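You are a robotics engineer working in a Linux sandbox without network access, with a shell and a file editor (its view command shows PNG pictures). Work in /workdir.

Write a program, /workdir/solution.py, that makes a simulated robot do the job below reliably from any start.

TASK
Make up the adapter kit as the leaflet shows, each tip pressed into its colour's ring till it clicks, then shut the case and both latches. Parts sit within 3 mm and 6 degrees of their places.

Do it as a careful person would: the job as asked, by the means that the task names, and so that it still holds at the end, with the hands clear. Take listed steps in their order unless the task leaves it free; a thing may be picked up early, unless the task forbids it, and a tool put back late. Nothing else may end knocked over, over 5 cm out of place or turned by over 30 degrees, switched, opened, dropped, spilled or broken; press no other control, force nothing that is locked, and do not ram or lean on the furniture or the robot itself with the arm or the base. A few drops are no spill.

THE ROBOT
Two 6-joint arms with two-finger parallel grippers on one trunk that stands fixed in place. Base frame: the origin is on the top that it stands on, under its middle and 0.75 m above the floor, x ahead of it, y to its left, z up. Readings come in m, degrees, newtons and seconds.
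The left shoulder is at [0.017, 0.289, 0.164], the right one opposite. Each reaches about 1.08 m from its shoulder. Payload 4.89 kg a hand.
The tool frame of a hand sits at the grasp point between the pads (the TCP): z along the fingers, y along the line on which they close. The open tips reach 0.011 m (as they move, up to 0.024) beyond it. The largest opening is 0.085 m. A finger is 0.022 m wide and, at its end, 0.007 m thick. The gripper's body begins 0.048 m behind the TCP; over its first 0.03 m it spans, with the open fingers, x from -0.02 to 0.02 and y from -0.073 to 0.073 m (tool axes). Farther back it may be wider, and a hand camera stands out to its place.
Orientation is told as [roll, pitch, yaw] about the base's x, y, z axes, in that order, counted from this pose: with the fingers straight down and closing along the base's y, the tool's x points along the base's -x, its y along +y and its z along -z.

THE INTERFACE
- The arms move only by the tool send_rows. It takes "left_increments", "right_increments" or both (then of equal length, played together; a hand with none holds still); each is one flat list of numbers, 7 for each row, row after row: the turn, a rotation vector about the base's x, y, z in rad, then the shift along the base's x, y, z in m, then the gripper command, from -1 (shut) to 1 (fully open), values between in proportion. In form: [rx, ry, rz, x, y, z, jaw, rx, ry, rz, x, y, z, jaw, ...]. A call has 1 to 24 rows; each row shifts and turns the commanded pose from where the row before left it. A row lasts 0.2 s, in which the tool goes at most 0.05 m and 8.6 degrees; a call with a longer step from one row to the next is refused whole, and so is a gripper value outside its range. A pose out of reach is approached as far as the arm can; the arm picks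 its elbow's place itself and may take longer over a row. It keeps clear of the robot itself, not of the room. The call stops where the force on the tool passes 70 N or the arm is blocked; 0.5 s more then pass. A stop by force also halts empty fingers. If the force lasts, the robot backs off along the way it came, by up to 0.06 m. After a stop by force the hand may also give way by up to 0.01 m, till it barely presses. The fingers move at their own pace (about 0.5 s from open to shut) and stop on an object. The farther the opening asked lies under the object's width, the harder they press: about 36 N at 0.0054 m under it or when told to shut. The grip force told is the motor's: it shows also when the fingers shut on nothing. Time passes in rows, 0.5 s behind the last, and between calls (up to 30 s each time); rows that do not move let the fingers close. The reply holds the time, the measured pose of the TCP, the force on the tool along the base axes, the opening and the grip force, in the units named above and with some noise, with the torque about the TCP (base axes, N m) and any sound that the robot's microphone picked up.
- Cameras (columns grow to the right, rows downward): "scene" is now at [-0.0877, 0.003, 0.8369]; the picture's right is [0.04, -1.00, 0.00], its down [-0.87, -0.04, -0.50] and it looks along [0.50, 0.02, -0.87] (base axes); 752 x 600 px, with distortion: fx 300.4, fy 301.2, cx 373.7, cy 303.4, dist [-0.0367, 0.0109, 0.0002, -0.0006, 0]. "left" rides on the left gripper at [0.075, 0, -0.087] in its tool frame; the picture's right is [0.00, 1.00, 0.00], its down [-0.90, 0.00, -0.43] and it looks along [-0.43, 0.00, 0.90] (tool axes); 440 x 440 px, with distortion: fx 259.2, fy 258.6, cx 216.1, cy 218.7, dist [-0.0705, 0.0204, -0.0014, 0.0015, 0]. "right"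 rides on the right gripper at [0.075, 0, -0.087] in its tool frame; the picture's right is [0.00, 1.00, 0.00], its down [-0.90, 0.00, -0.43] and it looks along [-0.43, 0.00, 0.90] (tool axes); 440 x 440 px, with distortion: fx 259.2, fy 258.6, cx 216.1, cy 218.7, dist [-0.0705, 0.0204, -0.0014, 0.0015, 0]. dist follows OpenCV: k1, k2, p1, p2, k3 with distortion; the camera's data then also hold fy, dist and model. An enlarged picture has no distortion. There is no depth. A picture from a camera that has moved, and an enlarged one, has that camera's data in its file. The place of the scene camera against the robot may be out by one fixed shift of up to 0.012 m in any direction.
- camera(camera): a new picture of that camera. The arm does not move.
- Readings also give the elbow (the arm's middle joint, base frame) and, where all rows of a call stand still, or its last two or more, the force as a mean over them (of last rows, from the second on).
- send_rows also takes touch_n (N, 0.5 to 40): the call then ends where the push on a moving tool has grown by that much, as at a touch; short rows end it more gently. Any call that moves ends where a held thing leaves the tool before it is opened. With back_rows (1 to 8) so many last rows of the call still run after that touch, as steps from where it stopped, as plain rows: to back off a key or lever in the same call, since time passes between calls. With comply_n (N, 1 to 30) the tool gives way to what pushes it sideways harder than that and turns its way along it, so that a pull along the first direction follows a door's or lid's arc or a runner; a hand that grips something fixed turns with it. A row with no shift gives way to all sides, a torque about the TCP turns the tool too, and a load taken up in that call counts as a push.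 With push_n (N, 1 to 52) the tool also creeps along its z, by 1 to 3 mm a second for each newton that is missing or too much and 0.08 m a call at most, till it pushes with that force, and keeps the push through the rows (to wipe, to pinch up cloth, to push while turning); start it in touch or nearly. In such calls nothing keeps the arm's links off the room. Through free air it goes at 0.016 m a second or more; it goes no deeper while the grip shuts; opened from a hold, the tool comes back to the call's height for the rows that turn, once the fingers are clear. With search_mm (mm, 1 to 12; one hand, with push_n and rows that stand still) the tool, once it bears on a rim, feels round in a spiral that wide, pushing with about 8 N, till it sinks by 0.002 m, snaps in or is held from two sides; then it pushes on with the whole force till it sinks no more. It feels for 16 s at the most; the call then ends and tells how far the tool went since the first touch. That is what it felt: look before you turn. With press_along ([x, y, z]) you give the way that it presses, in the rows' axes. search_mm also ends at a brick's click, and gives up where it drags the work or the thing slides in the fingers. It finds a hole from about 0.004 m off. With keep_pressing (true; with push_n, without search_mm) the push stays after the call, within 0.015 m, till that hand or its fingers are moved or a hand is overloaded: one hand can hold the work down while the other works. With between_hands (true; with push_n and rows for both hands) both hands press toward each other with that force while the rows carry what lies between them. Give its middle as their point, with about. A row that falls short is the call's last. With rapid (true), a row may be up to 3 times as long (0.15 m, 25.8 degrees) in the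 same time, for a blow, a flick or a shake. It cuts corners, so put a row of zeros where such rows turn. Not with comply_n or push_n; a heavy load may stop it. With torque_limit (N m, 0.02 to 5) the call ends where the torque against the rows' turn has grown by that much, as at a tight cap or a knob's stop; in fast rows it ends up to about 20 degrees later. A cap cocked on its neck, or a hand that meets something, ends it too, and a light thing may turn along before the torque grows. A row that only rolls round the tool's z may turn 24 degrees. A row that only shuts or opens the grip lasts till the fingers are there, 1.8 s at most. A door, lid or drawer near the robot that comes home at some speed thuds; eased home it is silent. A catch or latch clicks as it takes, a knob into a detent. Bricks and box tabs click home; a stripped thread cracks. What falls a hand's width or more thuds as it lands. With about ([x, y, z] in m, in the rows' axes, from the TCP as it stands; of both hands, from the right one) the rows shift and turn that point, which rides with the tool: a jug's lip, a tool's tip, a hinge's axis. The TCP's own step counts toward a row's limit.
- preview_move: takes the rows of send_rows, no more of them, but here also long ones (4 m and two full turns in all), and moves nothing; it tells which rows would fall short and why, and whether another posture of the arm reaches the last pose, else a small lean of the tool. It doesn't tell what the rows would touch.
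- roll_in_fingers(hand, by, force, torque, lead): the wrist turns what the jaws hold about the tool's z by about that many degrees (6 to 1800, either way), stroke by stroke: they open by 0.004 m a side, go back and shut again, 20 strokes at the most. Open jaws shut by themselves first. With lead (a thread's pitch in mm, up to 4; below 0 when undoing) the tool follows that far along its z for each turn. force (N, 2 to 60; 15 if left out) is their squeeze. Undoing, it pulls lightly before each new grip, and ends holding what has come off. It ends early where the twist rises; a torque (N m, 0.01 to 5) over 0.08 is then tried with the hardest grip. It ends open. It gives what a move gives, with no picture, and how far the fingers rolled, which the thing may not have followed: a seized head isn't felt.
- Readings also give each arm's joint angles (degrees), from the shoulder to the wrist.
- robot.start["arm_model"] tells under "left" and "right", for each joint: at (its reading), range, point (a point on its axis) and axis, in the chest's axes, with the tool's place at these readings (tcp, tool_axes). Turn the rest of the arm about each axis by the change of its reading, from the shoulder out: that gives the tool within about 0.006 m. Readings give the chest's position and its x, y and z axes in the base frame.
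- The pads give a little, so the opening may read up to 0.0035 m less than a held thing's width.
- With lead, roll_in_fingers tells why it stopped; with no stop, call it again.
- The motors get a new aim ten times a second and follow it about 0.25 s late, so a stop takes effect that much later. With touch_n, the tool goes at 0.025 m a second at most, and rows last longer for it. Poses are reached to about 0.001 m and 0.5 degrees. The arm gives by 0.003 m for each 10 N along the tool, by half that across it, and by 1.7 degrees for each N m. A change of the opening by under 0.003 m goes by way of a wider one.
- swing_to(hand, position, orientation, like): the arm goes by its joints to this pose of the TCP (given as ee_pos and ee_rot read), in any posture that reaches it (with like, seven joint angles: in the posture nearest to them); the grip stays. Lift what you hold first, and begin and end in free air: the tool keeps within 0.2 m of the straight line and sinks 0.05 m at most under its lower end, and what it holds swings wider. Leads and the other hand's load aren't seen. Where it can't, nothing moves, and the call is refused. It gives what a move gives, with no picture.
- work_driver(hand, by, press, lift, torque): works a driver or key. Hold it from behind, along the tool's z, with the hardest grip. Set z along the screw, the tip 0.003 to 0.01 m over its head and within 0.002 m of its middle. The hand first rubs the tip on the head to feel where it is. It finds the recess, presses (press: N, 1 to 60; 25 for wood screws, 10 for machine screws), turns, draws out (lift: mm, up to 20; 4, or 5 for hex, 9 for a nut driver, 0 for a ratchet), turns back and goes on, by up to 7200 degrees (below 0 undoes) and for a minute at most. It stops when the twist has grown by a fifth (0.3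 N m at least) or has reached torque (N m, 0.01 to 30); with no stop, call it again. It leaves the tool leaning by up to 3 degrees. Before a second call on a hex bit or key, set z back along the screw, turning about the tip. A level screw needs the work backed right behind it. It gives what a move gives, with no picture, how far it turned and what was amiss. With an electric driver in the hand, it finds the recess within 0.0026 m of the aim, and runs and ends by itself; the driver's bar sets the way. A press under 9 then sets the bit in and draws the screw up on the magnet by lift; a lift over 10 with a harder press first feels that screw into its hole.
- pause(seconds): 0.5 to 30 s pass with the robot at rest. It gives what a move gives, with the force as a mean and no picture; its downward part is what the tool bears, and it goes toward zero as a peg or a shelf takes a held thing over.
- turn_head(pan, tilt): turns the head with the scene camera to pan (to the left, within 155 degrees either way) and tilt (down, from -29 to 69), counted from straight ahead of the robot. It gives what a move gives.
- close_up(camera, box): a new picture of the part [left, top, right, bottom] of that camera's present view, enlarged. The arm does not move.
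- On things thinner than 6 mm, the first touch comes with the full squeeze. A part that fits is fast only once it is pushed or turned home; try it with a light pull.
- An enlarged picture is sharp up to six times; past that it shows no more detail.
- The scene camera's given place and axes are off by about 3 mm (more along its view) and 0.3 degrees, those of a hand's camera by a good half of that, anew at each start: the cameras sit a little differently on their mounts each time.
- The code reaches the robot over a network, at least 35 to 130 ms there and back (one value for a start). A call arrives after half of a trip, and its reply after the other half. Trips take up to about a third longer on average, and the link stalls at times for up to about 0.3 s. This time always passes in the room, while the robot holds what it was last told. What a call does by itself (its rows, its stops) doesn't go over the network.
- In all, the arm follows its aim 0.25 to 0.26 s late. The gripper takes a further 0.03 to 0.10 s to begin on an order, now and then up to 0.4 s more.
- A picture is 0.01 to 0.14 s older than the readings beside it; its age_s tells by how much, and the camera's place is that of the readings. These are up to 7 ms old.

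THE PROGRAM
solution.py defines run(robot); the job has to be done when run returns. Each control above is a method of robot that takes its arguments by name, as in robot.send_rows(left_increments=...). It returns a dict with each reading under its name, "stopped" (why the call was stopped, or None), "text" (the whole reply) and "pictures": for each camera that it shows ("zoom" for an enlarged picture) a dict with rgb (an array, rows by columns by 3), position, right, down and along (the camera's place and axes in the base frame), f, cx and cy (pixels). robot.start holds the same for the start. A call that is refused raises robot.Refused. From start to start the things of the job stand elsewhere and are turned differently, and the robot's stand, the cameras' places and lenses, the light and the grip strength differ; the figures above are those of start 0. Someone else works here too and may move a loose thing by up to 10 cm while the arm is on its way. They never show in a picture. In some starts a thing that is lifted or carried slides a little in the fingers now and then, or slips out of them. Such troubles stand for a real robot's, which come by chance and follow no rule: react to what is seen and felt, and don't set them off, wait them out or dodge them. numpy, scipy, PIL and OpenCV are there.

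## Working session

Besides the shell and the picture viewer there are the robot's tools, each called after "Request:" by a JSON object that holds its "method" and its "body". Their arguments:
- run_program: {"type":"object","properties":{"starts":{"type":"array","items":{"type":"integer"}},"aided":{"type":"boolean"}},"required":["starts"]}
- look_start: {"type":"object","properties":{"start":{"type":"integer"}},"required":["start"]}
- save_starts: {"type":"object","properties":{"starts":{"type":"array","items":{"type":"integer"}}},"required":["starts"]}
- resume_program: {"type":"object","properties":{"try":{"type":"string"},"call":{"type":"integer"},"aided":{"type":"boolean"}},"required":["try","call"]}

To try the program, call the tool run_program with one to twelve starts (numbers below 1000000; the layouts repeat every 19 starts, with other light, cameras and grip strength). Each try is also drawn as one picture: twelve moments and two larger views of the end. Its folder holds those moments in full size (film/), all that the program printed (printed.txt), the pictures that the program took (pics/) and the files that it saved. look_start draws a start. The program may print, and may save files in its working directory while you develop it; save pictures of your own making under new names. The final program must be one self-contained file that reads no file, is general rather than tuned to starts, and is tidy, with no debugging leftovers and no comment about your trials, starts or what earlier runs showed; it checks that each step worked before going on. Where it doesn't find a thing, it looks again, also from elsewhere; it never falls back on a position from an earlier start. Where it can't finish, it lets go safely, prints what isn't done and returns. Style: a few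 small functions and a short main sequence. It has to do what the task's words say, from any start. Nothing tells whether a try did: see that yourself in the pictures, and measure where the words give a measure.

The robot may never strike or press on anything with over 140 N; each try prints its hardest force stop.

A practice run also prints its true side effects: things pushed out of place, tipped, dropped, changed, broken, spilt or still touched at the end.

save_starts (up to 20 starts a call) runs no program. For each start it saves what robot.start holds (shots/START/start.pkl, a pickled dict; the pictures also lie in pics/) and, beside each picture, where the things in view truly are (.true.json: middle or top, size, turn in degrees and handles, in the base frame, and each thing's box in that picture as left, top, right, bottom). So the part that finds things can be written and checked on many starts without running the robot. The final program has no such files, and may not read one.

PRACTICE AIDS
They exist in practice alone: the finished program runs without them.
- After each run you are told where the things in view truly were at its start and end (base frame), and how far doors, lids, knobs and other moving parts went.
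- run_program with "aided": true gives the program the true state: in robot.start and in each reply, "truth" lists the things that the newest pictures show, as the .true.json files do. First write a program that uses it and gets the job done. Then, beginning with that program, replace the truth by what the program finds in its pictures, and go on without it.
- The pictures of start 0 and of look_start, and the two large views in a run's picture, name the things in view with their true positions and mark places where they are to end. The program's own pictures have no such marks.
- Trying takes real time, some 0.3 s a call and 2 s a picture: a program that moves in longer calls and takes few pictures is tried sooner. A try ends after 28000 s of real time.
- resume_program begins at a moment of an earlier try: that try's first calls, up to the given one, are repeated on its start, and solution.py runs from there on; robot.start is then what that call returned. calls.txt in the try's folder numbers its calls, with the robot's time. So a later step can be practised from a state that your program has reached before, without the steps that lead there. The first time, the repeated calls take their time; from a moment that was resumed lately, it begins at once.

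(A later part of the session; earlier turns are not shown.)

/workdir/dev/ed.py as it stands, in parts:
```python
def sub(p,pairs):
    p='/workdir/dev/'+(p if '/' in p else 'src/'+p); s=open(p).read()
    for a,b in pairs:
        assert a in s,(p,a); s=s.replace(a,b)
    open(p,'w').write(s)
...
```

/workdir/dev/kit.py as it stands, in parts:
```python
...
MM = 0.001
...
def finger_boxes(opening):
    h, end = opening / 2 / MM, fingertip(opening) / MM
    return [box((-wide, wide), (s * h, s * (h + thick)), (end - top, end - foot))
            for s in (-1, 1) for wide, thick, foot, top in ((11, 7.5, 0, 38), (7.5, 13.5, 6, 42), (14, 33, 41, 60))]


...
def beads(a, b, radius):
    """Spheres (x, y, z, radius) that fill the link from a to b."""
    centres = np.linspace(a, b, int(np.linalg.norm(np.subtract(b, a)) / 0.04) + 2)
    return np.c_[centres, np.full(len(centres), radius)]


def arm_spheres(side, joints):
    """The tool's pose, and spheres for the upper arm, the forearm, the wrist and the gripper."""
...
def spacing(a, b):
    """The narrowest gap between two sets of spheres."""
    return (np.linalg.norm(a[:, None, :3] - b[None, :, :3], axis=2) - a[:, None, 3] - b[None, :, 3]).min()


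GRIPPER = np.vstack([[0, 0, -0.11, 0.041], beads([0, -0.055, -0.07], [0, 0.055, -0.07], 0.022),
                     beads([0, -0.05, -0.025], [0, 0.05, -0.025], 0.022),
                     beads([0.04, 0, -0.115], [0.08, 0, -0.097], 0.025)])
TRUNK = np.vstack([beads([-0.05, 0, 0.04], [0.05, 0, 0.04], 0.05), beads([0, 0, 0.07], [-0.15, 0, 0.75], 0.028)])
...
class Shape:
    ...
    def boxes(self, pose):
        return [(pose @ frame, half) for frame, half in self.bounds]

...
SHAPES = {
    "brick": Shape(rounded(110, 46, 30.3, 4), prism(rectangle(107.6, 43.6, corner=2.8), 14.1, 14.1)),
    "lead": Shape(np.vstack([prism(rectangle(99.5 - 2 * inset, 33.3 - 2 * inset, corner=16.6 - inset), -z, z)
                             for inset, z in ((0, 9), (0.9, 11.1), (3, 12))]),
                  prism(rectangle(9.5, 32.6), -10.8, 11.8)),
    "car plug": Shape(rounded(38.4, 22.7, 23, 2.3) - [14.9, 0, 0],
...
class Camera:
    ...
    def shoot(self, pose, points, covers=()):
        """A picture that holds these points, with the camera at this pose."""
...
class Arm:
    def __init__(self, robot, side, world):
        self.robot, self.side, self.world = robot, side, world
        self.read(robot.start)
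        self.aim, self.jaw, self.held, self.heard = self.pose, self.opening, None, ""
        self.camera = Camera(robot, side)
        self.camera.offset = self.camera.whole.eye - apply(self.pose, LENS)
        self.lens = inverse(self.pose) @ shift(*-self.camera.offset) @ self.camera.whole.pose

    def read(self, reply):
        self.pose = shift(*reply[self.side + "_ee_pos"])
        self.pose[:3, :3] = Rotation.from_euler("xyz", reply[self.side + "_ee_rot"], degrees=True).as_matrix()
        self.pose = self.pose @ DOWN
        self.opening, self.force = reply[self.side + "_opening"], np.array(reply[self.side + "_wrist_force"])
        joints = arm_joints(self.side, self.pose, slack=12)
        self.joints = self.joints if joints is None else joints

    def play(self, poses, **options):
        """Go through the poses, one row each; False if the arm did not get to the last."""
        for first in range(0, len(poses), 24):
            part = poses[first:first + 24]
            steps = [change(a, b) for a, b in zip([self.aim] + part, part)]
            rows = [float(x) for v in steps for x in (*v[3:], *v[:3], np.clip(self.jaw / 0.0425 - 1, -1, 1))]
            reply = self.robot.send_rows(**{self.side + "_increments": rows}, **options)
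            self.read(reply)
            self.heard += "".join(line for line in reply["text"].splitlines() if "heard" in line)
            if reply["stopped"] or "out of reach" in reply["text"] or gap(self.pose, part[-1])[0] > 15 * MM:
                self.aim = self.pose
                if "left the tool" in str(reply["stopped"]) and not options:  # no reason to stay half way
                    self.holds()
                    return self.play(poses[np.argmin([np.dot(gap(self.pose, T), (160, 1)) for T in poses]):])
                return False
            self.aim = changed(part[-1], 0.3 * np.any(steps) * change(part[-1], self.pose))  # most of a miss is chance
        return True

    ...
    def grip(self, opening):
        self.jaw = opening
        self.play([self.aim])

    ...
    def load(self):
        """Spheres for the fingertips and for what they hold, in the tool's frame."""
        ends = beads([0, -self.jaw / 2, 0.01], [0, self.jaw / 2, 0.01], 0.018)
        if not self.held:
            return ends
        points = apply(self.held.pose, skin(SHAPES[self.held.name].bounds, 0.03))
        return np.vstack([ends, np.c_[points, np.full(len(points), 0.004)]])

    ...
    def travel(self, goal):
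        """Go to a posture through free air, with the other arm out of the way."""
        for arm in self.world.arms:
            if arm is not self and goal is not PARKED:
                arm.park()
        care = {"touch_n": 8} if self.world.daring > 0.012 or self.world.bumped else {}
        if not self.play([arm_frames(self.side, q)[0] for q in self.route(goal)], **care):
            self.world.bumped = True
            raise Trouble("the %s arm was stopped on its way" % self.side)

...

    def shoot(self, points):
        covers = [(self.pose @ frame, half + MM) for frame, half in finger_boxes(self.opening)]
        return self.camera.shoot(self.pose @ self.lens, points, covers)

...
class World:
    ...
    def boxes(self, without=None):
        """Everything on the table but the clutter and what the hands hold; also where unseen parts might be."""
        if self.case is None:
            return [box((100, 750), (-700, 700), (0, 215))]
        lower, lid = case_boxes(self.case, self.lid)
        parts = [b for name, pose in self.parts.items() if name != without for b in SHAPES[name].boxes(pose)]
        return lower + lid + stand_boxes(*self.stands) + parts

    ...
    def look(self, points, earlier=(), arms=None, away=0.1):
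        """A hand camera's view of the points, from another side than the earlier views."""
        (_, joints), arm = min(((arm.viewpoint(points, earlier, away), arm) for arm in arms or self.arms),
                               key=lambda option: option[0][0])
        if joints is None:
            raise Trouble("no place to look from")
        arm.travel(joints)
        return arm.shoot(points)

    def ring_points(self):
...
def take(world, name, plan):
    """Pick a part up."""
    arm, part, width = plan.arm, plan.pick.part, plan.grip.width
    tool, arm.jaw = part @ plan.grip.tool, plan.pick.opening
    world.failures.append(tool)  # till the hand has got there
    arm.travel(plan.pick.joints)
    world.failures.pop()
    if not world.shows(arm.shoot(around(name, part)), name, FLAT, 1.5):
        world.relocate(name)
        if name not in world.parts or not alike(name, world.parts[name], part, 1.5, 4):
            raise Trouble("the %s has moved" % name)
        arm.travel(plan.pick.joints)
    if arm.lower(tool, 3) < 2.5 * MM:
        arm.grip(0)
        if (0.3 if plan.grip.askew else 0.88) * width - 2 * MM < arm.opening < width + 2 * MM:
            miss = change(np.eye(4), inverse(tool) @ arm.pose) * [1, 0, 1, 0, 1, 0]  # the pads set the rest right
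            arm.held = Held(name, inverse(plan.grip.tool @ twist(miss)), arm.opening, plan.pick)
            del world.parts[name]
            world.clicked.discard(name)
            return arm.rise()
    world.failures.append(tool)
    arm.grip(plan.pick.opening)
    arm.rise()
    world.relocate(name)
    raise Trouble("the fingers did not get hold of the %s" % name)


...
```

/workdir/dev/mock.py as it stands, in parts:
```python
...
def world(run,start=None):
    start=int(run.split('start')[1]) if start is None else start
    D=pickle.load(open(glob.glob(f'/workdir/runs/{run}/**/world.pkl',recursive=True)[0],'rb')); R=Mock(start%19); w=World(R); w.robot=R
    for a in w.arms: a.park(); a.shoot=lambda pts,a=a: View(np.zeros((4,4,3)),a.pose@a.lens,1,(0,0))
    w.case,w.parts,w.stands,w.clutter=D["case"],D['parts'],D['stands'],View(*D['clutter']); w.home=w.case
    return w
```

View /workdir/out/o.png

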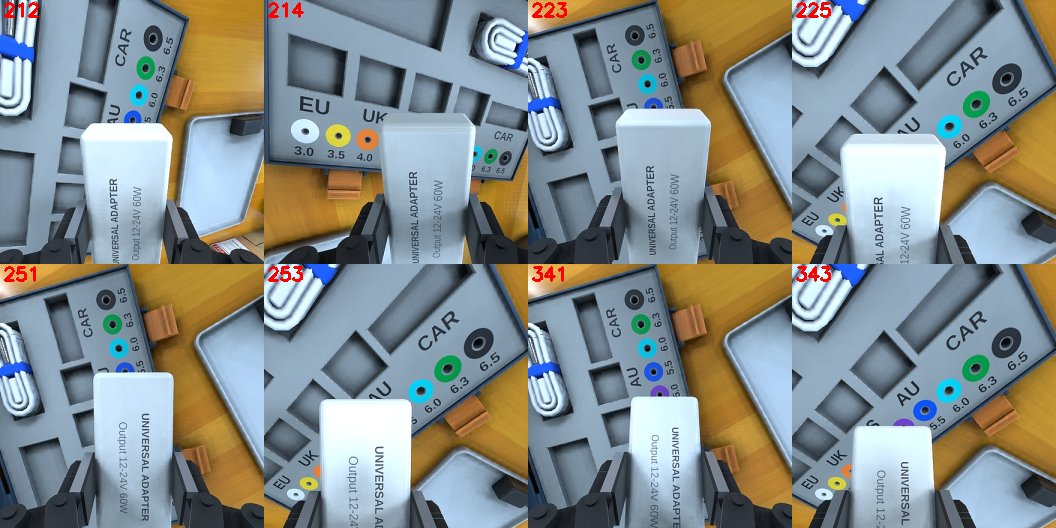

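```bash
cd /workdir/dev; cat > /tmp/e.py <<'EOF'
import sys; sys.path.insert(0,'/workdir/dev')
from ed import *
sub('10_geometry.py',[('''GRIPPER = np.vstack([[0, 0, -0.11, 0.041], beads([0, -0.055, -0.07], [0, 0.055, -0.07], 0.022),
                     beads([0, -0.05, -0.025], [0, 0.05, -0.025], 0.022),
''','''GRIPPER = np.vstack([[0, 0, -0.11, 0.041], [-0.03, 0, -0.105, 0.018], [0, 0, 0, 0.012],
                     beads([0, -0.055, -0.07], [0, 0.055, -0.07], 0.022),
                     beads([0, -0.05, -0.025], [0, 0.05, -0.025], 0.022),
''')])
sub('40_motion.py',[('''self.aim, self.jaw, self.held, self.heard = self.pose, self.opening, None, ""''','''self.aim, self.jaw, self.held, self.heard, self.stopped = self.pose, self.opening, None, "", None'''),
('''            self.read(reply)
            self.heard +=''','''            self.read(reply)
            self.stopped = reply["stopped"]
            self.heard +='''),
('''if reply["stopped"] or "out of reach"''','''if self.stopped or "out of reach"'''),
('''in str(reply["stopped"]) and not''','''in str(self.stopped) and not'''),
('''            self.world.bumped = True
''','''            self.world.bumped |= bool(self.stopped)
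'''),
('''    def shoot(self, points):
        covers = [(self.pose @ frame, half + MM) for frame, half in finger_boxes(self.opening)]
''','''    def shoot(self, points, past_load=False):
        covers = [(self.pose @ frame, half + MM) for frame, half in finger_boxes(self.opening)]
        if past_load and self.held:
            covers += SHAPES[self.held.name].boxes(self.pose @ self.held.pose)
''')])
sub('50_world.py',[('''        return arm.shoot(points)
''','''        return arm.shoot(points, past_load=True)
''')])
sub('70_steps.py',[('''        if (0.3 if plan.grip.askew else 0.88) * width - 2 * MM < arm.opening < width + 2 * MM:
''','''        least, more = (0.3, 4 * MM) if plan.grip.askew else (0.88, 2 * MM)
        if least * width - 2 * MM < arm.opening < width + more:
''')])
sub('./mock.py',[('a.shoot=lambda pts,a=a:','a.shoot=lambda pts,past_load=0,a=a:')])
EOF
python3 /tmp/e.py && ./build.sh full dbg; export OMP_NUM_THREADS=1; python3 - <<'EOF'
import sys; sys.path.insert(0,'/workdir/dev')
import pickle
from kit import *
out=pickle.load(open('/workdir/runs/off/blocked.pkl','rb'))
for o in out:
    if o[6]:
        side=o[3]; oth='right' if side=='left' else 'left'
        print(o[:3],spacing(np.vstack(arm_spheres(side,o[4])[1:]),np.vstack(arm_spheres(oth,o[5])[1:])))
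EOF
(timeout 2400 python3 evalflow.py > /tmp/flow.txt 2>&1 &) ; sed -n 1,200p /workdir/runs/034_start41/log.txt | grep -n "lower (.*,6)\|push_n" | cut -c1-200
```

```text
('034_start28', 362, 11) 0.02695649441560637
('034_start28', 381, 6) 0.019230973924751475
('034_start35', 338, 2) 0.034427402763954965
('034_start35', 340, 1) 0.03430224434924409
91: 128  251 lower (left,[317.8 140.2 43.8 y85 t180],6) -> 0.01 
92: 129  254     send_rows {'push_n': 10, 'search_mm': 3, 'press_along': [0, 0, -1]} stopped: stopped in row 1 (left hand): it sank and bears again, or is held from two sides []
93: 129  254     play l 1 {'push_n': 10, 'search_mm': 3, 'press_along': [0, 0, -1]} False miss [0.2, 0.6, -10.4] F [1.0, 0.2, 1.0] open 0.0339
113: 142  277 lower (left,[307.0 3.0 43.0 y85 t180],6) -> 0.01 
114: 143  291     play l 1 {'push_n': 10, 'search_mm': 3, 'press_along': [0, 0, -1]} True miss [-7.9, 1.1, -10.1] F [-1.5, -1.1, -2.0] open 0.0461
139: 167  336 lower (left,[364.9 4.5 45.6 y-95 t180],6) -> -0.0 
159: 181  363 lower (right,[360.3 -45.0 46.2 y-95 t180],6) -> 0.011 
160: 182  366     send_rows {'push_n': 10, 'search_mm': 3, 'press_along': [0, 0, -1]} stopped: stopped in row 1 (right hand): it sank and bears again, or is held from two sides []
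161: 182  366     play r 1 {'push_n': 10, 'search_mm': 3, 'press_along': [0, 0, -1]} False miss [-0.2, 0.0, -10.7] F [-0.8, -1.2, 1.7] open 0.0341
182: 196  392 lower (left,[369.9 58.8 46.8 y85 t170],6) -> -0.0 
```

```bash
sleep 560; cat /tmp/flow.txt
```

```text
1 cpu 45s rows 469+1849 calls 283 {}
0 cpu 45s rows 510+1895 calls 289 {}
2 cpu 30s rows 484+1760 calls 271 {}
3 cpu 33s rows 442+1785 calls 259 {}
4 cpu 44s rows 512+1761 calls 271 {}
5 cpu 73s rows 414+1726 calls 280 {'daring lead': 1}
6 cpu 38s rows 529+1712 calls 280 {}
8 cpu 29s rows 495+1555 calls 247 {}
7 cpu 39s rows 490+2021 calls 310 {}
10 cpu 23s rows 489+1519 calls 255 {}
11 cpu 47s rows 445+1983 calls 297 {}
12 cpu 67s rows 504+2044 calls 298 {}
9 cpu 163s rows 629+1907 calls 284 {'look_over': 1}
14 cpu 35s rows 457+1521 calls 250 {}
13 cpu 66s rows 525+1841 calls 285 {}
15 cpu 54s rows 489+1651 calls 269 {}
17 cpu 26s rows 442+1407 calls 237 {}
16 cpu 88s rows 455+1971 calls 312 {'daring brick': 1}
18 cpu 37s rows 507+1665 calls 276 {}
```

Request:
{"method": "run_program", "body": {"starts": [38,40,23,44,46,48,31,32,52,34,55,56], "aided": true}}

```text
start 38: the program ran to its end; ended at 849 s after 410 calls; force stops 0; side effects: none; picture: runs/035_start38/film.png
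truly, at the start (base frame, m): kit case middle [0.31, 0.126, 0.011], turned -92.0 degrees; white power brick middle [0.346, 0.375, 0.019], turned -89.0 degrees; tied white lead middle [0.277, 0.371, 0.016], turned -92.0 degrees; black car plug middle [0.231, 0.48, 0.012], turned 11.0 degrees; slant pin mains head middle [0.161, 0.124, 0.019], turned 11.0 degrees; flat pin mains head middle [0.198, -0.065, 0.025], turned -91.0 degrees; three pin mains head middle [0.351, -0.313, 0.037], turned 65.0 degrees; white barrel tip middle [0.381, -0.402, 0.006], turned 62.0 degrees; yellow barrel tip middle [0.154, 0.025, 0.017], turned -30.0 degrees; red barrel tip middle [0.398, -0.195, 0.017], turned -25.0 degrees; pink barrel tip middle [0.158, -0.177, 0.017], turned -16.0 degrees; purple barrel tip middle [0.26, -0.2, 0.023], turned -90.0 degrees; blue barrel tip middle [0.398, -0.074, 0.017], turned -140.0 degrees; teal barrel tip middle [0.306, -0.325, 0.017], turned 171.0 degrees; green barrel tip middle [0.409, -0.333, 0.017], turned -110.0 degrees; black barrel tip middle [0.149, 0.056, 0.006], turned 99.0 degrees
truly, at the end (base frame, m): kit case middle [0.31, 0.126, 0.011], turned -92.0 degrees; white power brick middle [0.366, 0.193, 0.023], turned 88.0 degrees; tied white lead middle [0.363, 0.055, 0.02], turned -91.0 degrees; red barrel tip middle [0.249, 0.166, 0.026], turned 104.0 degrees; purple barrel tip middle [0.248, 0.114, 0.026], turned -122.0 degrees; blue barrel tip middle [0.247, 0.088, 0.026], turned 105.0 degrees
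The kit is packed, shut and latched.
real 1038 cpu 102 calls 410 troubles 0

start 40: the program ran to its end; ended at 846 s after 423 calls; force stops 0; side effects: none; picture: runs/035_start40/film.png
truly, at the start (base frame, m): kit case middle [0.341, 0.066, 0.011], turned -94.0 degrees; white power brick middle [0.398, 0.32, 0.019], turned -88.0 degrees; tied white lead middle [0.327, 0.347, 0.016], turned -104.0 degrees; black car plug middle [0.258, 0.345, 0.016], turned -124.0 degrees; slant pin mains head middle [0.453, -0.178, 0.027], turned -67.0 degrees; round pin mains head middle [0.306, -0.138, 0.041], turned 25.0 degrees; flat pin mains head middle [0.239, -0.206, 0.034], turned 116.0 degrees; three pin mains head middle [0.205, -0.379, 0.021], turned 87.0 degrees; white barrel tip middle [0.425, -0.442, 0.006], turned 126.0 degrees; red barrel tip middle [0.456, -0.308, 0.017], turned 112.0 degrees; pink barrel tip middle [0.21, -0.334, 0.017], turned -137.0 degrees; purple barrel tip middle [0.444, -0.27, 0.017], turned -15.0 degrees; teal barrel tip middle [0.45, -0.227, 0.017], turned -2.0 degrees; green barrel tip middle [0.357, -0.118, 0.017], turned -31.0 degrees; black barrel tip middle [0.258, -0.118, 0.006], turned -178.0 degrees; kit case lid middle [0.506, 0.054, 0.109], turned to 108.0 degrees (shut 0.0, open 108.0)
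truly, at the end (base frame, m): kit case middle [0.341, 0.066, 0.011], turned -95.0 degrees; slant pin mains head middle [0.329, 0.028, 0.027], turned -95.0 degrees; round pin mains head middle [0.341, 0.177, 0.033], turned -95.0 degrees; red barrel tip middle [0.283, 0.11, 0.026], turned -134.0 degrees; purple barrel tip middle [0.279, 0.058, 0.026], turned 68.0 degrees; teal barrel tip middle [0.275, 0.006, 0.026], turned 96.0 degrees; green barrel tip middle [0.273, -0.02, 0.026], turned -31.0 degrees
truly, parts that move: kit case lid turns from 0 (shut) to 108 (open) degrees: 108 at the start, 108 to 108 on the way, 108 at the end; right orange latch turns from 0 (shut) to 80 (open) degrees: 80 at the start, 80 to 80 on the way, 80 at the end; left orange latch turns from 0 (shut) to 80 (open) degrees: 80 at the start, 80 to 80 on the way, 80 at the end
the lead has slipped out of the fingers
The kit is packed, shut and latched.
real 1056 cpu 100 calls 423 troubles 3

start 23: the program ran to its end; ended at 869 s after 431 calls; force stops 0; side effects: none; picture: runs/035_start23/film.png
truly, at the start (base frame, m): kit case middle [0.355, 0.05, 0.011], turned -90.0 degrees; white power brick middle [0.396, 0.325, 0.019], turned -89.0 degrees; tied white lead middle [0.479, 0.278, 0.012], turned -89.0 degrees; black car plug middle [0.199, 0.407, 0.012], turned 109.0 degrees; slant pin mains head middle [0.324, -0.311, 0.035], turned 83.0 degrees; round pin mains head middle [0.38, -0.109, 0.029], turned 96.0 degrees; flat pin mains head middle [0.202, -0.181, 0.025], turned -178.0 degrees; three pin mains head middle [0.401, -0.393, 0.028], turned 139.0 degrees; white barrel tip middle [0.211, -0.101, 0.006], turned -71.0 degrees; orange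 barrel tip middle [0.46, -0.192, 0.017], turned 65.0 degrees; red barrel tip middle [0.455, -0.155, 0.017], turned 178.0 degrees; pink barrel tip middle [0.459, -0.356, 0.017], turned 24.0 degrees; purple barrel tip middle [0.308, -0.116, 0.006], turned 0.0 degrees; green barrel tip middle [0.207, 0.121, 0.017], turned 89.0 degrees; black barrel tip middle [0.46, -0.24, 0.017], turned -85.0 degrees; kit case lid middle [0.521, 0.05, 0.109], turned to 108.0 degrees (shut 0.0, open 108.0)
truly, at the end (base frame, m): kit case middle [0.353, 0.049, 0.011], turned -90.0 degrees; white power brick middle [0.408, 0.118, 0.023], turned 90.0 degrees; tied white lead middle [0.408, -0.02, 0.02], turned -90.0 degrees; round pin mains head middle [0.343, 0.16, 0.033], turned 90.0 degrees; orange barrel tip middle [0.291, 0.114, 0.026], turned -27.0 degrees; red barrel tip middle [0.291, 0.088, 0.026], turned 83.0 degrees; black barrel tip middle [0.292, -0.068, 0.026], turned -180.0 degrees
truly, parts that move: kit case lid turns from 0 (shut) to 108 (open) degrees: 108 at the start, 108 to 108 on the way, 108 at the end; right orange latch turns from 0 (shut) to 80 (open) degrees: 80 at the start, 80 to 80 on the way, 80 at the end; left orange latch turns from 0 (shut) to 80 (open) degrees: 80 at the start, 80 to 80 on the way, 80 at the end; flat adapter box lid turns from 0 (shut) to 170 (open) degrees: -0 at the start, -0 to -0 on the way, -0 at the end
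The kit is packed, shut and latched.
real 1078 cpu 104 calls 431 troubles 0

start 44: the program ran to its end; ended at 988 s after 468 calls; force stops 0; side effects: none; picture: runs/035_start44/film.png
truly, at the start (base frame, m): kit case middle [0.355, 0.05, 0.011], turned -90.0 degrees; white power brick middle [0.382, 0.343, 0.019], turned -91.0 degrees; tied white lead middle [0.313, 0.342, 0.016], turned -94.0 degrees; black car plug middle [0.481, 0.277, 0.012], turned 100.0 degrees; slant pin mains head middle [0.241, -0.14, 0.035], turned 72.0 degrees; round pin mains head middle [0.464, -0.321, 0.031], turned -30.0 degrees; flat pin mains head middle [0.201, -0.339, 0.024], turned -88.0 degrees; three pin mains head middle [0.294, -0.268, 0.037], turned -20.0 degrees; white barrel tip middle [0.195, -0.257, 0.006], turned 89.0 degrees; yellow barrel tip middle [0.214, -0.197, 0.017], turned 130.0 degrees; orange barrel tip middle [0.218, -0.415, 0.017], turned -115.0 degrees; red barrel tip middle [0.222, 0.011, 0.017], turned 130.0 degrees; pink barrel tip middle [0.43, -0.456, 0.017], turned -21.0 degrees; purple barrel tip middle [0.368, -0.115, 0.006], turned 179.0 degrees; blue barrel tip middle [0.318, -0.122, 0.017], turned 45.0 degrees; teal barrel tip middle [0.294, -0.411, 0.017], turned 31.0 degrees
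truly, at the end (base frame, m): kit case middle [0.354, 0.057, 0.011], turned -92.0 degrees; white power brick middle [0.411, 0.124, 0.023], turned 88.0 degrees; black car plug middle [0.341, -0.042, 0.02], turned -92.0 degrees; purple barrel tip middle [0.292, 0.046, 0.026], turned 62.0 degrees
The kit is packed, shut and latched.
real 1239 cpu 157 calls 468 troubles 0

start 46: the program ran to its end; ended at 856 s after 424 calls; force stops 0; side effects: none; picture: runs/035_start46/film.png
truly, at the start (base frame, m): kit case middle [0.355, 0.072, 0.011], turned -87.0 degrees; white power brick middle [0.43, 0.329, 0.019], turned -89.0 degrees; tied white lead middle [0.361, 0.325, 0.016], turned -92.0 degrees; black car plug middle [0.301, 0.334, 0.016], turned -87.0 degrees; slant pin mains head middle [0.393, -0.397, 0.019], turned 90.0 degrees; round pin mains head middle [0.458, -0.314, 0.033], turned -123.0 degrees; flat pin mains head middle [0.228, -0.243, 0.034], turned 103.0 degrees; three pin mains head middle [0.461, -0.244, 0.027], turned 80.0 degrees; yellow barrel tip middle [0.404, -0.468, 0.017], turned 70.0 degrees; orange barrel tip middle [0.206, -0.193, 0.017], turned 77.0 degrees; red barrel tip middle [0.207, -0.074, 0.017], turned -123.0 degrees; pink barrel tip middle [0.212, -0.346, 0.017], turned 30.0 degrees; purple barrel tip middle [0.294, -0.112, 0.006], turned -174.0 degrees; blue barrel tip middle [0.285, -0.392, 0.017], turned -60.0 degrees; green barrel tip middle [0.381, -0.119, 0.017], turned -158.0 degrees; black barrel tip middle [0.202, -0.006, 0.017], turned -102.0 degrees
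truly, at the end (base frame, m): kit case middle [0.353, 0.073, 0.011], turned -87.0 degrees; white power brick middle [0.406, 0.142, 0.023], turned 93.0 degrees; tied white lead middle [0.412, 0.005, 0.02], turned 93.0 degrees; slant pin mains head middle [0.345, 0.034, 0.027], turned -88.0 degrees; round pin mains head middle [0.339, 0.183, 0.033], turned 93.0 degrees; flat pin mains head middle [0.342, 0.084, 0.026], turned 93.0 degrees; three pin mains head middle [0.341, 0.133, 0.029], turned -87.0 degrees; orange barrel tip middle [0.289, 0.135, 0.026], turned 160.0 degrees; red barrel tip middle [0.29, 0.109, 0.026], turned -151.0 degrees; pink barrel tip middle [0.291, 0.083, 0.026], turned -145.0 degrees; purple barrel tip middle [0.292, 0.057, 0.026], turned 86.0 degrees; blue barrel tip middle [0.293, 0.031, 0.026], turned -77.0 degrees; green barrel tip middle [0.296, -0.021, 0.026], turned -157.0 degrees; black barrel tip middle [0.297, -0.047, 0.026], turned -156.0 degrees
the AU has slipped out of the fingers
The kit is packed, shut and latched.
real 1097 cpu 120 calls 424 troubles 3

start 48: the program ran to its end; ended at 811 s after 420 calls; force stops 0; side effects: none; picture: runs/035_start48/film.png
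truly, at the start (base frame, m): kit case middle [0.307, 0.114, 0.011], turned -88.0 degrees; white power brick middle [0.346, 0.375, 0.019], turned -89.0 degrees; tied white lead middle [0.277, 0.371, 0.016], turned -92.0 degrees; black car plug middle [0.431, 0.33, 0.012], turned 98.0 degrees; slant pin mains head middle [0.316, -0.283, 0.035], turned -22.0 degrees; round pin mains head middle [0.147, -0.134, 0.03], turned 73.0 degrees; flat pin mains head middle [0.221, -0.233, 0.034], turned -166.0 degrees; three pin mains head middle [0.262, -0.351, 0.021], turned -104.0 degrees; white barrel tip middle [0.315, -0.384, 0.006], turned -165.0 degrees; orange barrel tip middle [0.408, -0.216, 0.017], turned -11.0 degrees; red barrel tip middle [0.387, -0.066, 0.017], turned 64.0 degrees; pink barrel tip middle [0.376, -0.353, 0.017], turned 166.0 degrees; purple barrel tip middle [0.16, -0.231, 0.017], turned -113.0 degrees; blue barrel tip middle [0.161, 0.032, 0.017], turned 42.0 degrees; teal barrel tip middle [0.316, -0.347, 0.017], turned 29.0 degrees; green barrel tip middle [0.175, -0.031, 0.017], turned -39.0 degrees
truly, at the end (base frame, m): kit case middle [0.305, 0.114, 0.011], turned -87.0 degrees; black car plug middle [0.3, 0.013, 0.02], turned -87.0 degrees; slant pin mains head middle [0.297, 0.074, 0.027], turned -87.0 degrees; flat pin mains head middle [0.294, 0.124, 0.026], turned 93.0 degrees; three pin mains head middle [0.292, 0.175, 0.029], turned -87.0 degrees; white barrel tip middle [0.238, 0.227, 0.026], turned 144.0 degrees; orange barrel tip middle [0.24, 0.175, 0.026], turned 66.0 degrees; red barrel tip middle [0.241, 0.149, 0.026], turned 68.0 degrees; pink barrel tip middle [0.243, 0.124, 0.026], turned -178.0 degrees; teal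 barrel tip middle [0.247, 0.045, 0.026], turned 4.0 degrees
the fingers did not get hold of the EU
The kit is packed, shut and latched.
real 1036 cpu 100 calls 420 troubles 2

start 31: the program ran to its end; ended at 1127 s after 525 calls; force stops 0; side effects: none; picture: runs/035_start31/film.png
truly, at the start (base frame, m): kit case middle [0.309, 0.117, 0.011], turned -91.0 degrees; white power brick middle [0.329, 0.402, 0.019], turned -82.0 degrees; tied white lead middle [0.261, 0.39, 0.016], turned -85.0 degrees; black car plug middle [0.181, 0.366, 0.016], turned 103.0 degrees; slant pin mains head middle [0.237, -0.063, 0.019], turned -2.0 degrees; round pin mains head middle [0.408, -0.229, 0.033], turned -133.0 degrees; flat pin mains head middle [0.202, -0.161, 0.034], turned -118.0 degrees; three pin mains head middle [0.265, -0.341, 0.029], turned 51.0 degrees; white barrel tip middle [0.397, -0.396, 0.006], turned 20.0 degrees; yellow barrel tip middle [0.304, -0.071, 0.017], turned -105.0 degrees; orange barrel tip middle [0.178, 0.148, 0.017], turned 78.0 degrees; red barrel tip middle [0.206, -0.343, 0.006], turned -179.0 degrees; pink barrel tip middle [0.389, -0.331, 0.017], turned 77.0 degrees; purple barrel tip middle [0.156, -0.141, 0.017], turned -31.0 degrees; blue barrel tip middle [0.154, -0.195, 0.017], turned -12.0 degrees; teal barrel tip middle [0.157, -0.261, 0.017], turned 127.0 degrees
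truly, at the end (base frame, m): kit case middle [0.308, 0.124, 0.011], turned -92.0 degrees; round pin mains head middle [0.302, 0.235, 0.033], turned 88.0 degrees
the EU has slipped out of the fingers
the AU has slipped out of the fingers
the pink has slipped out of the fingers
The kit is packed, shut and latched.
real 1469 cpu 217 calls 525 troubles 9

start 32: the program ran to its end; ended at 1085 s after 497 calls; force stops 0; side effects: none; picture: runs/035_start32/film.png
truly, at the start (base frame, m): kit case middle [0.284, 0.104, 0.011], turned -87.0 degrees; white power brick middle [0.333, 0.376, 0.019], turned -86.0 degrees; tied white lead middle [0.218, 0.405, 0.016], turned 65.0 degrees; black car plug middle [0.419, 0.306, 0.012], turned 60.0 degrees; slant pin mains head middle [0.326, -0.297, 0.035], turned -149.0 degrees; round pin mains head middle [0.406, -0.102, 0.033], turned 31.0 degrees; flat pin mains head middle [0.248, -0.231, 0.034], turned -107.0 degrees; three pin mains head middle [0.271, -0.122, 0.037], turned -175.0 degrees; yellow barrel tip middle [0.152, -0.201, 0.017], turned -131.0 degrees; red barrel tip middle [0.403, -0.247, 0.017], turned 87.0 degrees; purple barrel tip middle [0.409, -0.324, 0.017], turned 178.0 degrees; blue barrel tip middle [0.153, -0.082, 0.017], turned -161.0 degrees; teal barrel tip middle [0.355, -0.384, 0.017], turned 18.0 degrees; green barrel tip middle [0.412, -0.157, 0.017], turned 42.0 degrees; black barrel tip middle [0.311, -0.369, 0.017], turned -125.0 degrees; kit case lid middle [0.45, 0.113, 0.109], turned to 108.0 degrees (shut 0.0, open 108.0)
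truly, at the end (base frame, m): kit case middle [0.284, 0.104, 0.011], turned -87.0 degrees; slant pin mains head middle [0.276, 0.065, 0.027], turned -87.0 degrees; round pin mains head middle [0.269, 0.214, 0.033], turned -87.0 degrees; three pin mains head middle [0.272, 0.164, 0.029], turned -87.0 degrees; red barrel tip middle [0.22, 0.14, 0.026], turned -157.0 degrees; purple barrel tip middle [0.223, 0.088, 0.026], turned -60.0 degrees; green barrel tip middle [0.227, 0.01, 0.026], turned 131.0 degrees
truly, parts that move: kit case lid turns from 0 (shut) to 108 (open) degrees: 108 at the start, 108 to 108 on the way, 108 at the end; right orange latch turns from 0 (shut) to 80 (open) degrees: 80 at the start, 80 to 80 on the way, 80 at the end; left orange latch turns from 0 (shut) to 80 (open) degrees: 80 at the start, 80 to 80 on the way, 80 at the end
no place to look from
the car plug has slipped out of the fingers
The kit is packed, shut and latched.
real 1416 cpu 252 calls 497 troubles 3

start 52: the program ran to its end; ended at 838 s after 408 calls; force stops 0; side effects: none; picture: runs/035_start52/film.png
truly, at the start (base frame, m): kit case middle [0.305, 0.1, 0.011], turned -90.0 degrees; white power brick middle [0.358, 0.404, 0.019], turned -89.0 degrees; tied white lead middle [0.289, 0.4, 0.016], turned -92.0 degrees; black car plug middle [0.206, 0.283, 0.012], turned -11.0 degrees; slant pin mains head middle [0.256, -0.108, 0.035], turned -131.0 degrees; flat pin mains head middle [0.332, -0.304, 0.034], turned -75.0 degrees; three pin mains head middle [0.409, -0.219, 0.027], turned 178.0 degrees; white barrel tip middle [0.264, -0.331, 0.006], turned -43.0 degrees; yellow barrel tip middle [0.195, -0.07, 0.017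], turned -114.0 degrees; orange barrel tip middle [0.158, -0.254, 0.017], turned 170.0 degrees; pink barrel tip middle [0.245, -0.411, 0.017], turned 89.0 degrees; purple barrel tip middle [0.394, -0.302, 0.017], turned 37.0 degrees; blue barrel tip middle [0.205, -0.12, 0.023], turned -90.0 degrees; teal barrel tip middle [0.154, -0.057, 0.017], turned 100.0 degrees; green barrel tip middle [0.158, -0.021, 0.017], turned 154.0 degrees; black barrel tip middle [0.307, -0.361, 0.017], turned 15.0 degrees
truly, at the end (base frame, m): kit case middle [0.3, 0.1, 0.011], turned -89.0 degrees; three pin mains head middle [0.29, 0.161, 0.029], turned -89.0 degrees
The kit is packed, shut and latched.
real 1134 cpu 132 calls 408 troubles 0

start 34: the program ran to its end; ended at 820 s after 414 calls; force stops 0; side effects: none; picture: runs/035_start34/film.png
truly, at the start (base frame, m): kit case middle [0.305, 0.1, 0.011], turned -90.0 degrees; white power brick middle [0.355, 0.402, 0.019], turned -104.0 degrees; tied white lead middle [0.272, 0.397, 0.016], turned 76.0 degrees; black car plug middle [0.232, 0.441, 0.016], turned -102.0 degrees; slant pin mains head middle [0.164, -0.046, 0.019], turned -17.0 degrees; round pin mains head middle [0.247, -0.222, 0.041], turned -106.0 degrees; flat pin mains head middle [0.324, -0.119, 0.034], turned -162.0 degrees; three pin mains head middle [0.251, -0.37, 0.021], turned 31.0 degrees; white barrel tip middle [0.205, -0.162, 0.023], turned -90.0 degrees; yellow barrel tip middle [0.385, -0.074, 0.017], turned 170.0 degrees; orange barrel tip middle [0.158, -0.196, 0.017], turned -18.0 degrees; red barrel tip middle [0.152, -0.141, 0.017], turned 65.0 degrees; pink barrel tip middle [0.155, 0.045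, 0.017], turned -144.0 degrees; teal barrel tip middle [0.24, -0.066, 0.017], turned -97.0 degrees; green barrel tip middle [0.355, -0.349, 0.017], turned -41.0 degrees; black barrel tip middle [0.41, -0.196, 0.006], turned 86.0 degrees
truly, at the end (base frame, m): kit case middle [0.303, 0.099, 0.011], turned -89.0 degrees; white power brick middle [0.357, 0.168, 0.023], turned 91.0 degrees; yellow barrel tip middle [0.24, 0.189, 0.026], turned -159.0 degrees
The kit is packed, shut and latched.
real 1033 cpu 110 calls 414 troubles 0

start 55: the program ran to its end; ended at 729 s after 366 calls; force stops 0; side effects: none; picture: runs/035_start55/film.png
truly, at the start (base frame, m): kit case middle [0.355, 0.05, 0.011], turned -90.0 degrees; white power brick middle [0.401, 0.369, 0.019], turned -74.0 degrees; tied white lead middle [0.298, 0.338, 0.016], turned 61.0 degrees; black car plug middle [0.219, 0.423, 0.012], turned -163.0 degrees; slant pin mains head middle [0.451, -0.146, 0.028], turned 37.0 degrees; round pin mains head middle [0.414, -0.298, 0.041], turned 137.0 degrees; flat pin mains head middle [0.25, -0.395, 0.018], turned -73.0 degrees; three pin mains head middle [0.331, -0.239, 0.037], turned -95.0 degrees; white barrel tip middle [0.255, -0.213, 0.023], turned -143.0 degrees; yellow barrel tip middle [0.45, -0.354, 0.017], turned -95.0 degrees; orange barrel tip middle [0.363, -0.464, 0.017], turned -55.0 degrees; red barrel tip middle [0.308, -0.383, 0.017], turned 123.0 degrees; purple barrel tip middle [0.356, -0.115, 0.017], turned -7.0 degrees; blue barrel tip middle [0.224, 0.023, 0.017], turned -155.0 degrees; teal barrel tip middle [0.206, -0.176, 0.017], turned -70.0 degrees; green barrel tip middle [0.486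, -0.317, 0.017], turned 156.0 degrees
truly, at the end (base frame, m): kit case middle [0.355, 0.05, 0.011], turned -90.0 degrees; white power brick middle [0.41, 0.117, 0.023], turned -90.0 degrees; slant pin mains head middle [0.344, 0.012, 0.027], turned -90.0 degrees
The kit is packed, shut and latched.
real 980 cpu 94 calls 366 troubles 0

start 56: the program ran to its end; ended at 1102 s after 551 calls; force stops 0; side effects: none; picture: runs/035_start56/film.png
truly, at the start (base frame, m): kit case middle [0.355, 0.1, 0.011], turned -90.0 degrees; white power brick middle [0.43, 0.402, 0.019], turned -78.0 degrees; black car plug middle [0.281, 0.356, 0.016], turned -88.0 degrees; slant pin mains head middle [0.458, -0.214, 0.024], turned -90.0 degrees; round pin mains head middle [0.296, -0.195, 0.041], turned -60.0 degrees; flat pin mains head middle [0.243, -0.345, 0.018], turned -107.0 degrees; three pin mains head middle [0.351, -0.29, 0.037], turned 80.0 degrees; white barrel tip middle [0.271, -0.412, 0.006], turned 109.0 degrees; yellow barrel tip middle [0.388, -0.068, 0.017], turned -46.0 degrees; orange barrel tip middle [0.311, -0.078, 0.017], turned 0.0 degrees; red barrel tip middle [0.374, -0.342, 0.017], turned 123.0 degrees; pink barrel tip middle [0.341, -0.064, 0.006], turned -3.0 degrees; purple barrel tip middle [0.227, -0.037, 0.017], turned -24.0 degrees; blue barrel tip middle [0.215, -0.227, 0.017], turned -83.0 degrees; teal barrel tip middle [0.208, -0.16, 0.006], turned 79.0 degrees; green barrel tip middle [0.328, -0.369, 0.017], turned 109.0 degrees
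truly, at the end (base frame, m): kit case middle [0.354, 0.103, 0.011], turned -89.0 degrees
the fingers did not get hold of the lead
the lead has slipped out of the fingers
the pink has slipped out of the fingers
the orange has slipped out of the fingers
The kit is packed, shut and latched.
real 1376 cpu 191 calls 551 troubles 11
```

View /workdir/runs/035_start40/film.png

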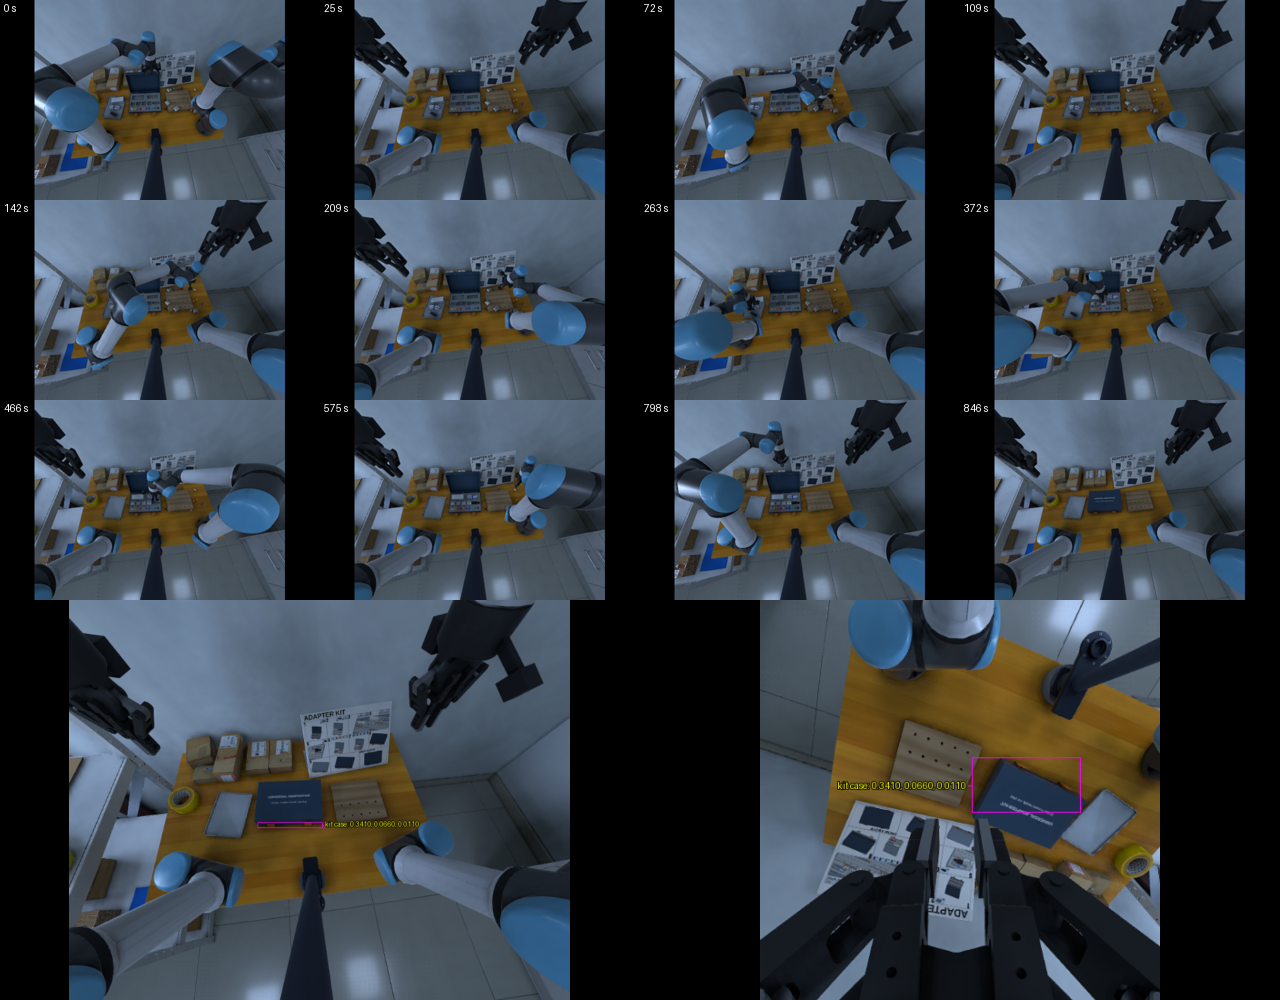

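```bash
cd /workdir/runs/035_start40; tail -32 log.txt | cut -c1-200; ls pics | tail -4; python3 - <<'EOF'
import pickle
st,calls=pickle.load(open('tape.pkl','rb'))
for k,(n,a,r) in enumerate(calls):
    t=r.get('truth') or []
    names=[(x['name'],{a:b for a,b in x.items() if a not in('name','box','size')}) for x in t if 'lid' in x['name'] or 'latch' in x['name']]
    if names and (k>380 or k<12): print(k+1,n,a.get('camera'),names)
print([ (x['name'],x.get('centre')) for x in calls[-1][2].get('truth')])
print([x for x in st['truth'] if 'lid' in x['name'] or 'latch' in x['name']])
EOF
```

```text
 388  776 lower (right,[446.3 -270.6 41.8 y-177 t170],3) -> -0.0 
 390  779 take (_,purple,Plan(right 0.9+1.0+1.4 p10 w12 o26)) -> None 
 391  782 carry (right,purple,[47.91, 9.08, 120.271, 137.31, 83.926, -37.122]) -> None 
 392  782     fit line_up case [0.2, -0.1, -0.0] [-0.0, 0.0, 0.1] [0.79] truth-belief [-0.1, -0.1] yaw -94.0/-94.5
 392  782     hand purple [0.0, 0.0, 0.0] truth-belief [0.3, -0.2, -0.3] tilt 0/0 yaw 68.0/85
 392  782 in_hand (right,purple,_) -> None 
 394  787     send_rows {'touch_n': 10} stopped: stopped in row 16 (right hand): the force on the tool changed by as much as was asked ['heard: snap']
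 394  787     play r 16 {'touch_n': 10} False miss [-0.0, 0.1, 3.2] F [-0.1, 0.2, 1.1] open 0.0124
 394  787 lower (right,[278.4 60.0 50.3 y-95 t170],10) -> 0.0 
 394  787 press_in (right,purple,[278.4 60.0 50.3 y-95 t170]) -> True 
 397  789     fit shows purple [0.1, -0.3, 0.4] [-0.9, -0.4, -0.0] [0.71] truth-belief [-0.3, -0.0, 0.7] tilt 0/0 yaw 68.0/85
 397  789     rate purple 0.56
 397  789 seat_part (_,right,purple,_) -> None 
 397  789 move_part (_,(purple)) -> None 
 397  789 pack (_,..) -> None 8s
 397  789 pack (_,..) -> None 
 401  802     play l 11 {'touch_n': 3} True miss [0.1, -0.2, 0.7] F [-1.4, 0.1, 0.6] open 0.0001
 401  802 lower (left,[571.8 47.7 194.2 y175 t180],3) -> 0.001 
 404  810     send_rows {'touch_n': 8} stopped: stopped in row 13 (left hand): the force on the tool changed by as much as was asked []
 404  810     play l 13 {'touch_n': 8} False miss [0.1, -0.2, 3.4] F [-1.0, 0.1, 0.9] open 0.0001
 404  810 lower (left,[279.3 71.0 87.7 y175 t180],8) -> 0.0 
 405  811 swing_lid (_,0) -> True 
 408  817     play l 11 {'touch_n': 3} True miss [0.8, -0.2, 0.7] F [-0.4, -1.4, -0.6] open 0.0001
 408  817 lower (left,[202.9 157.3 27.5 y175 t180],3) -> 0.001 
 411  822     send_rows {} stopped: None ['heard: click']
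 413  824 shut_latch (_,-80) -> True 
 416  834     play l 11 {'touch_n': 3} True miss [0.1, -0.1, 0.1] F [0.2, 0.2, -0.4] open 0.0001
 416  834 lower (left,[190.2 -2.2 27.5 y-5 t180],3) -> 0.0 
 419  838     send_rows {} stopped: None ['heard: click']
 421  840 shut_latch (_,80) -> True 
 421  840 put_back (_) -> None 
 423  846 find_shut_case (_,[279.3 71.0 -0.0 y-95 t0]) -> ([275.8 69.0 -0.0 y-95 t0],0.522) 
443_zoom.json
443_zoom.png
471_zoom.json
471_zoom.png
1 camera left [('kit case lid', {'centre': [0.506, 0.054, 0.109], 'handles': [[0.527, 0.052, 0.204]], 'moves': 'turns', 'axis': [0.08, 1.0, 0.0], 'pivot': [0.445, 0.058, 0.022], 'now': 108.0, 'shut_open': [0.0, 108.0]})]
2 camera right [('kit case lid', {'centre': [0.506, 0.054, 0.109], 'handles': [[0.527, 0.052, 0.204]], 'moves': 'turns', 'axis': [0.08, 1.0, 0.0], 'pivot': [0.445, 0.058, 0.022], 'now': 108.0, 'shut_open': [0.0, 108.0]})]
3 camera scene [('kit case lid', {'centre': [0.506, 0.054, 0.109], 'handles': [[0.527, 0.052, 0.204]], 'moves': 'turns', 'axis': [0.08, 1.0, 0.0], 'pivot': [0.445, 0.058, 0.022], 'now': 108.0, 'shut_open': [0.0, 108.0]})]
12 send_rows None [('kit case lid', {'centre': [0.506, 0.054, 0.109], 'handles': [[0.527, 0.052, 0.204]], 'moves': 'turns', 'axis': [0.08, 1.0, 0.0], 'pivot': [0.445, 0.058, 0.022], 'now': 108.0, 'shut_open': [0.0, 108.0]})]
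391 send_rows None [('right orange latch', {'centre': [0.221, -0.005, 0.014], 'handles': [[0.21, -0.004, 0.015]], 'moves': 'turns', 'axis': [-0.08, -1.0, 0.0], 'pivot': [0.234, -0.006, 0.011], 'now': 80.0, 'shut_open': [0.0, 80.0]})]
[('kit case', [0.341, 0.066, 0.011]), ('white power brick', [0.402, 0.129, 0.023]), ('tied white lead', [0.391, -0.008, 0.02]), ('black car plug', [0.324, -0.032, 0.02]), ('slant pin mains head', [0.329, 0.028, 0.027]), ('round pin mains head', [0.341, 0.177, 0.033]), ('flat pin mains head', [0.333, 0.077, 0.026]), ('three pin mains head', [0.337, 0.127, 0.029]), ('white barrel tip', [0.29, 0.188, 0.026]), ('red barrel tip', [0.283, 0.11, 0.026]), ('pink barrel tip', [0.281, 0.084, 0.026]), ('purple barrel tip', [0.279, 0.058, 0.026]), ('teal barrel tip', [0.275, 0.006, 0.026]), ('green barrel tip', [0.273, -0.02, 0.026]), ('black barrel tip', [0.271, -0.046, 0.026])]
[{'name': 'kit case lid', 'centre': [0.506, 0.054, 0.109], 'handles': [[0.527, 0.052, 0.204]], 'moves': 'turns', 'axis': [0.08, 1.0, 0.0], 'pivot': [0.445, 0.058, 0.022], 'now': 108.0, 'shut_open': [0.0, 108.0]}]
```

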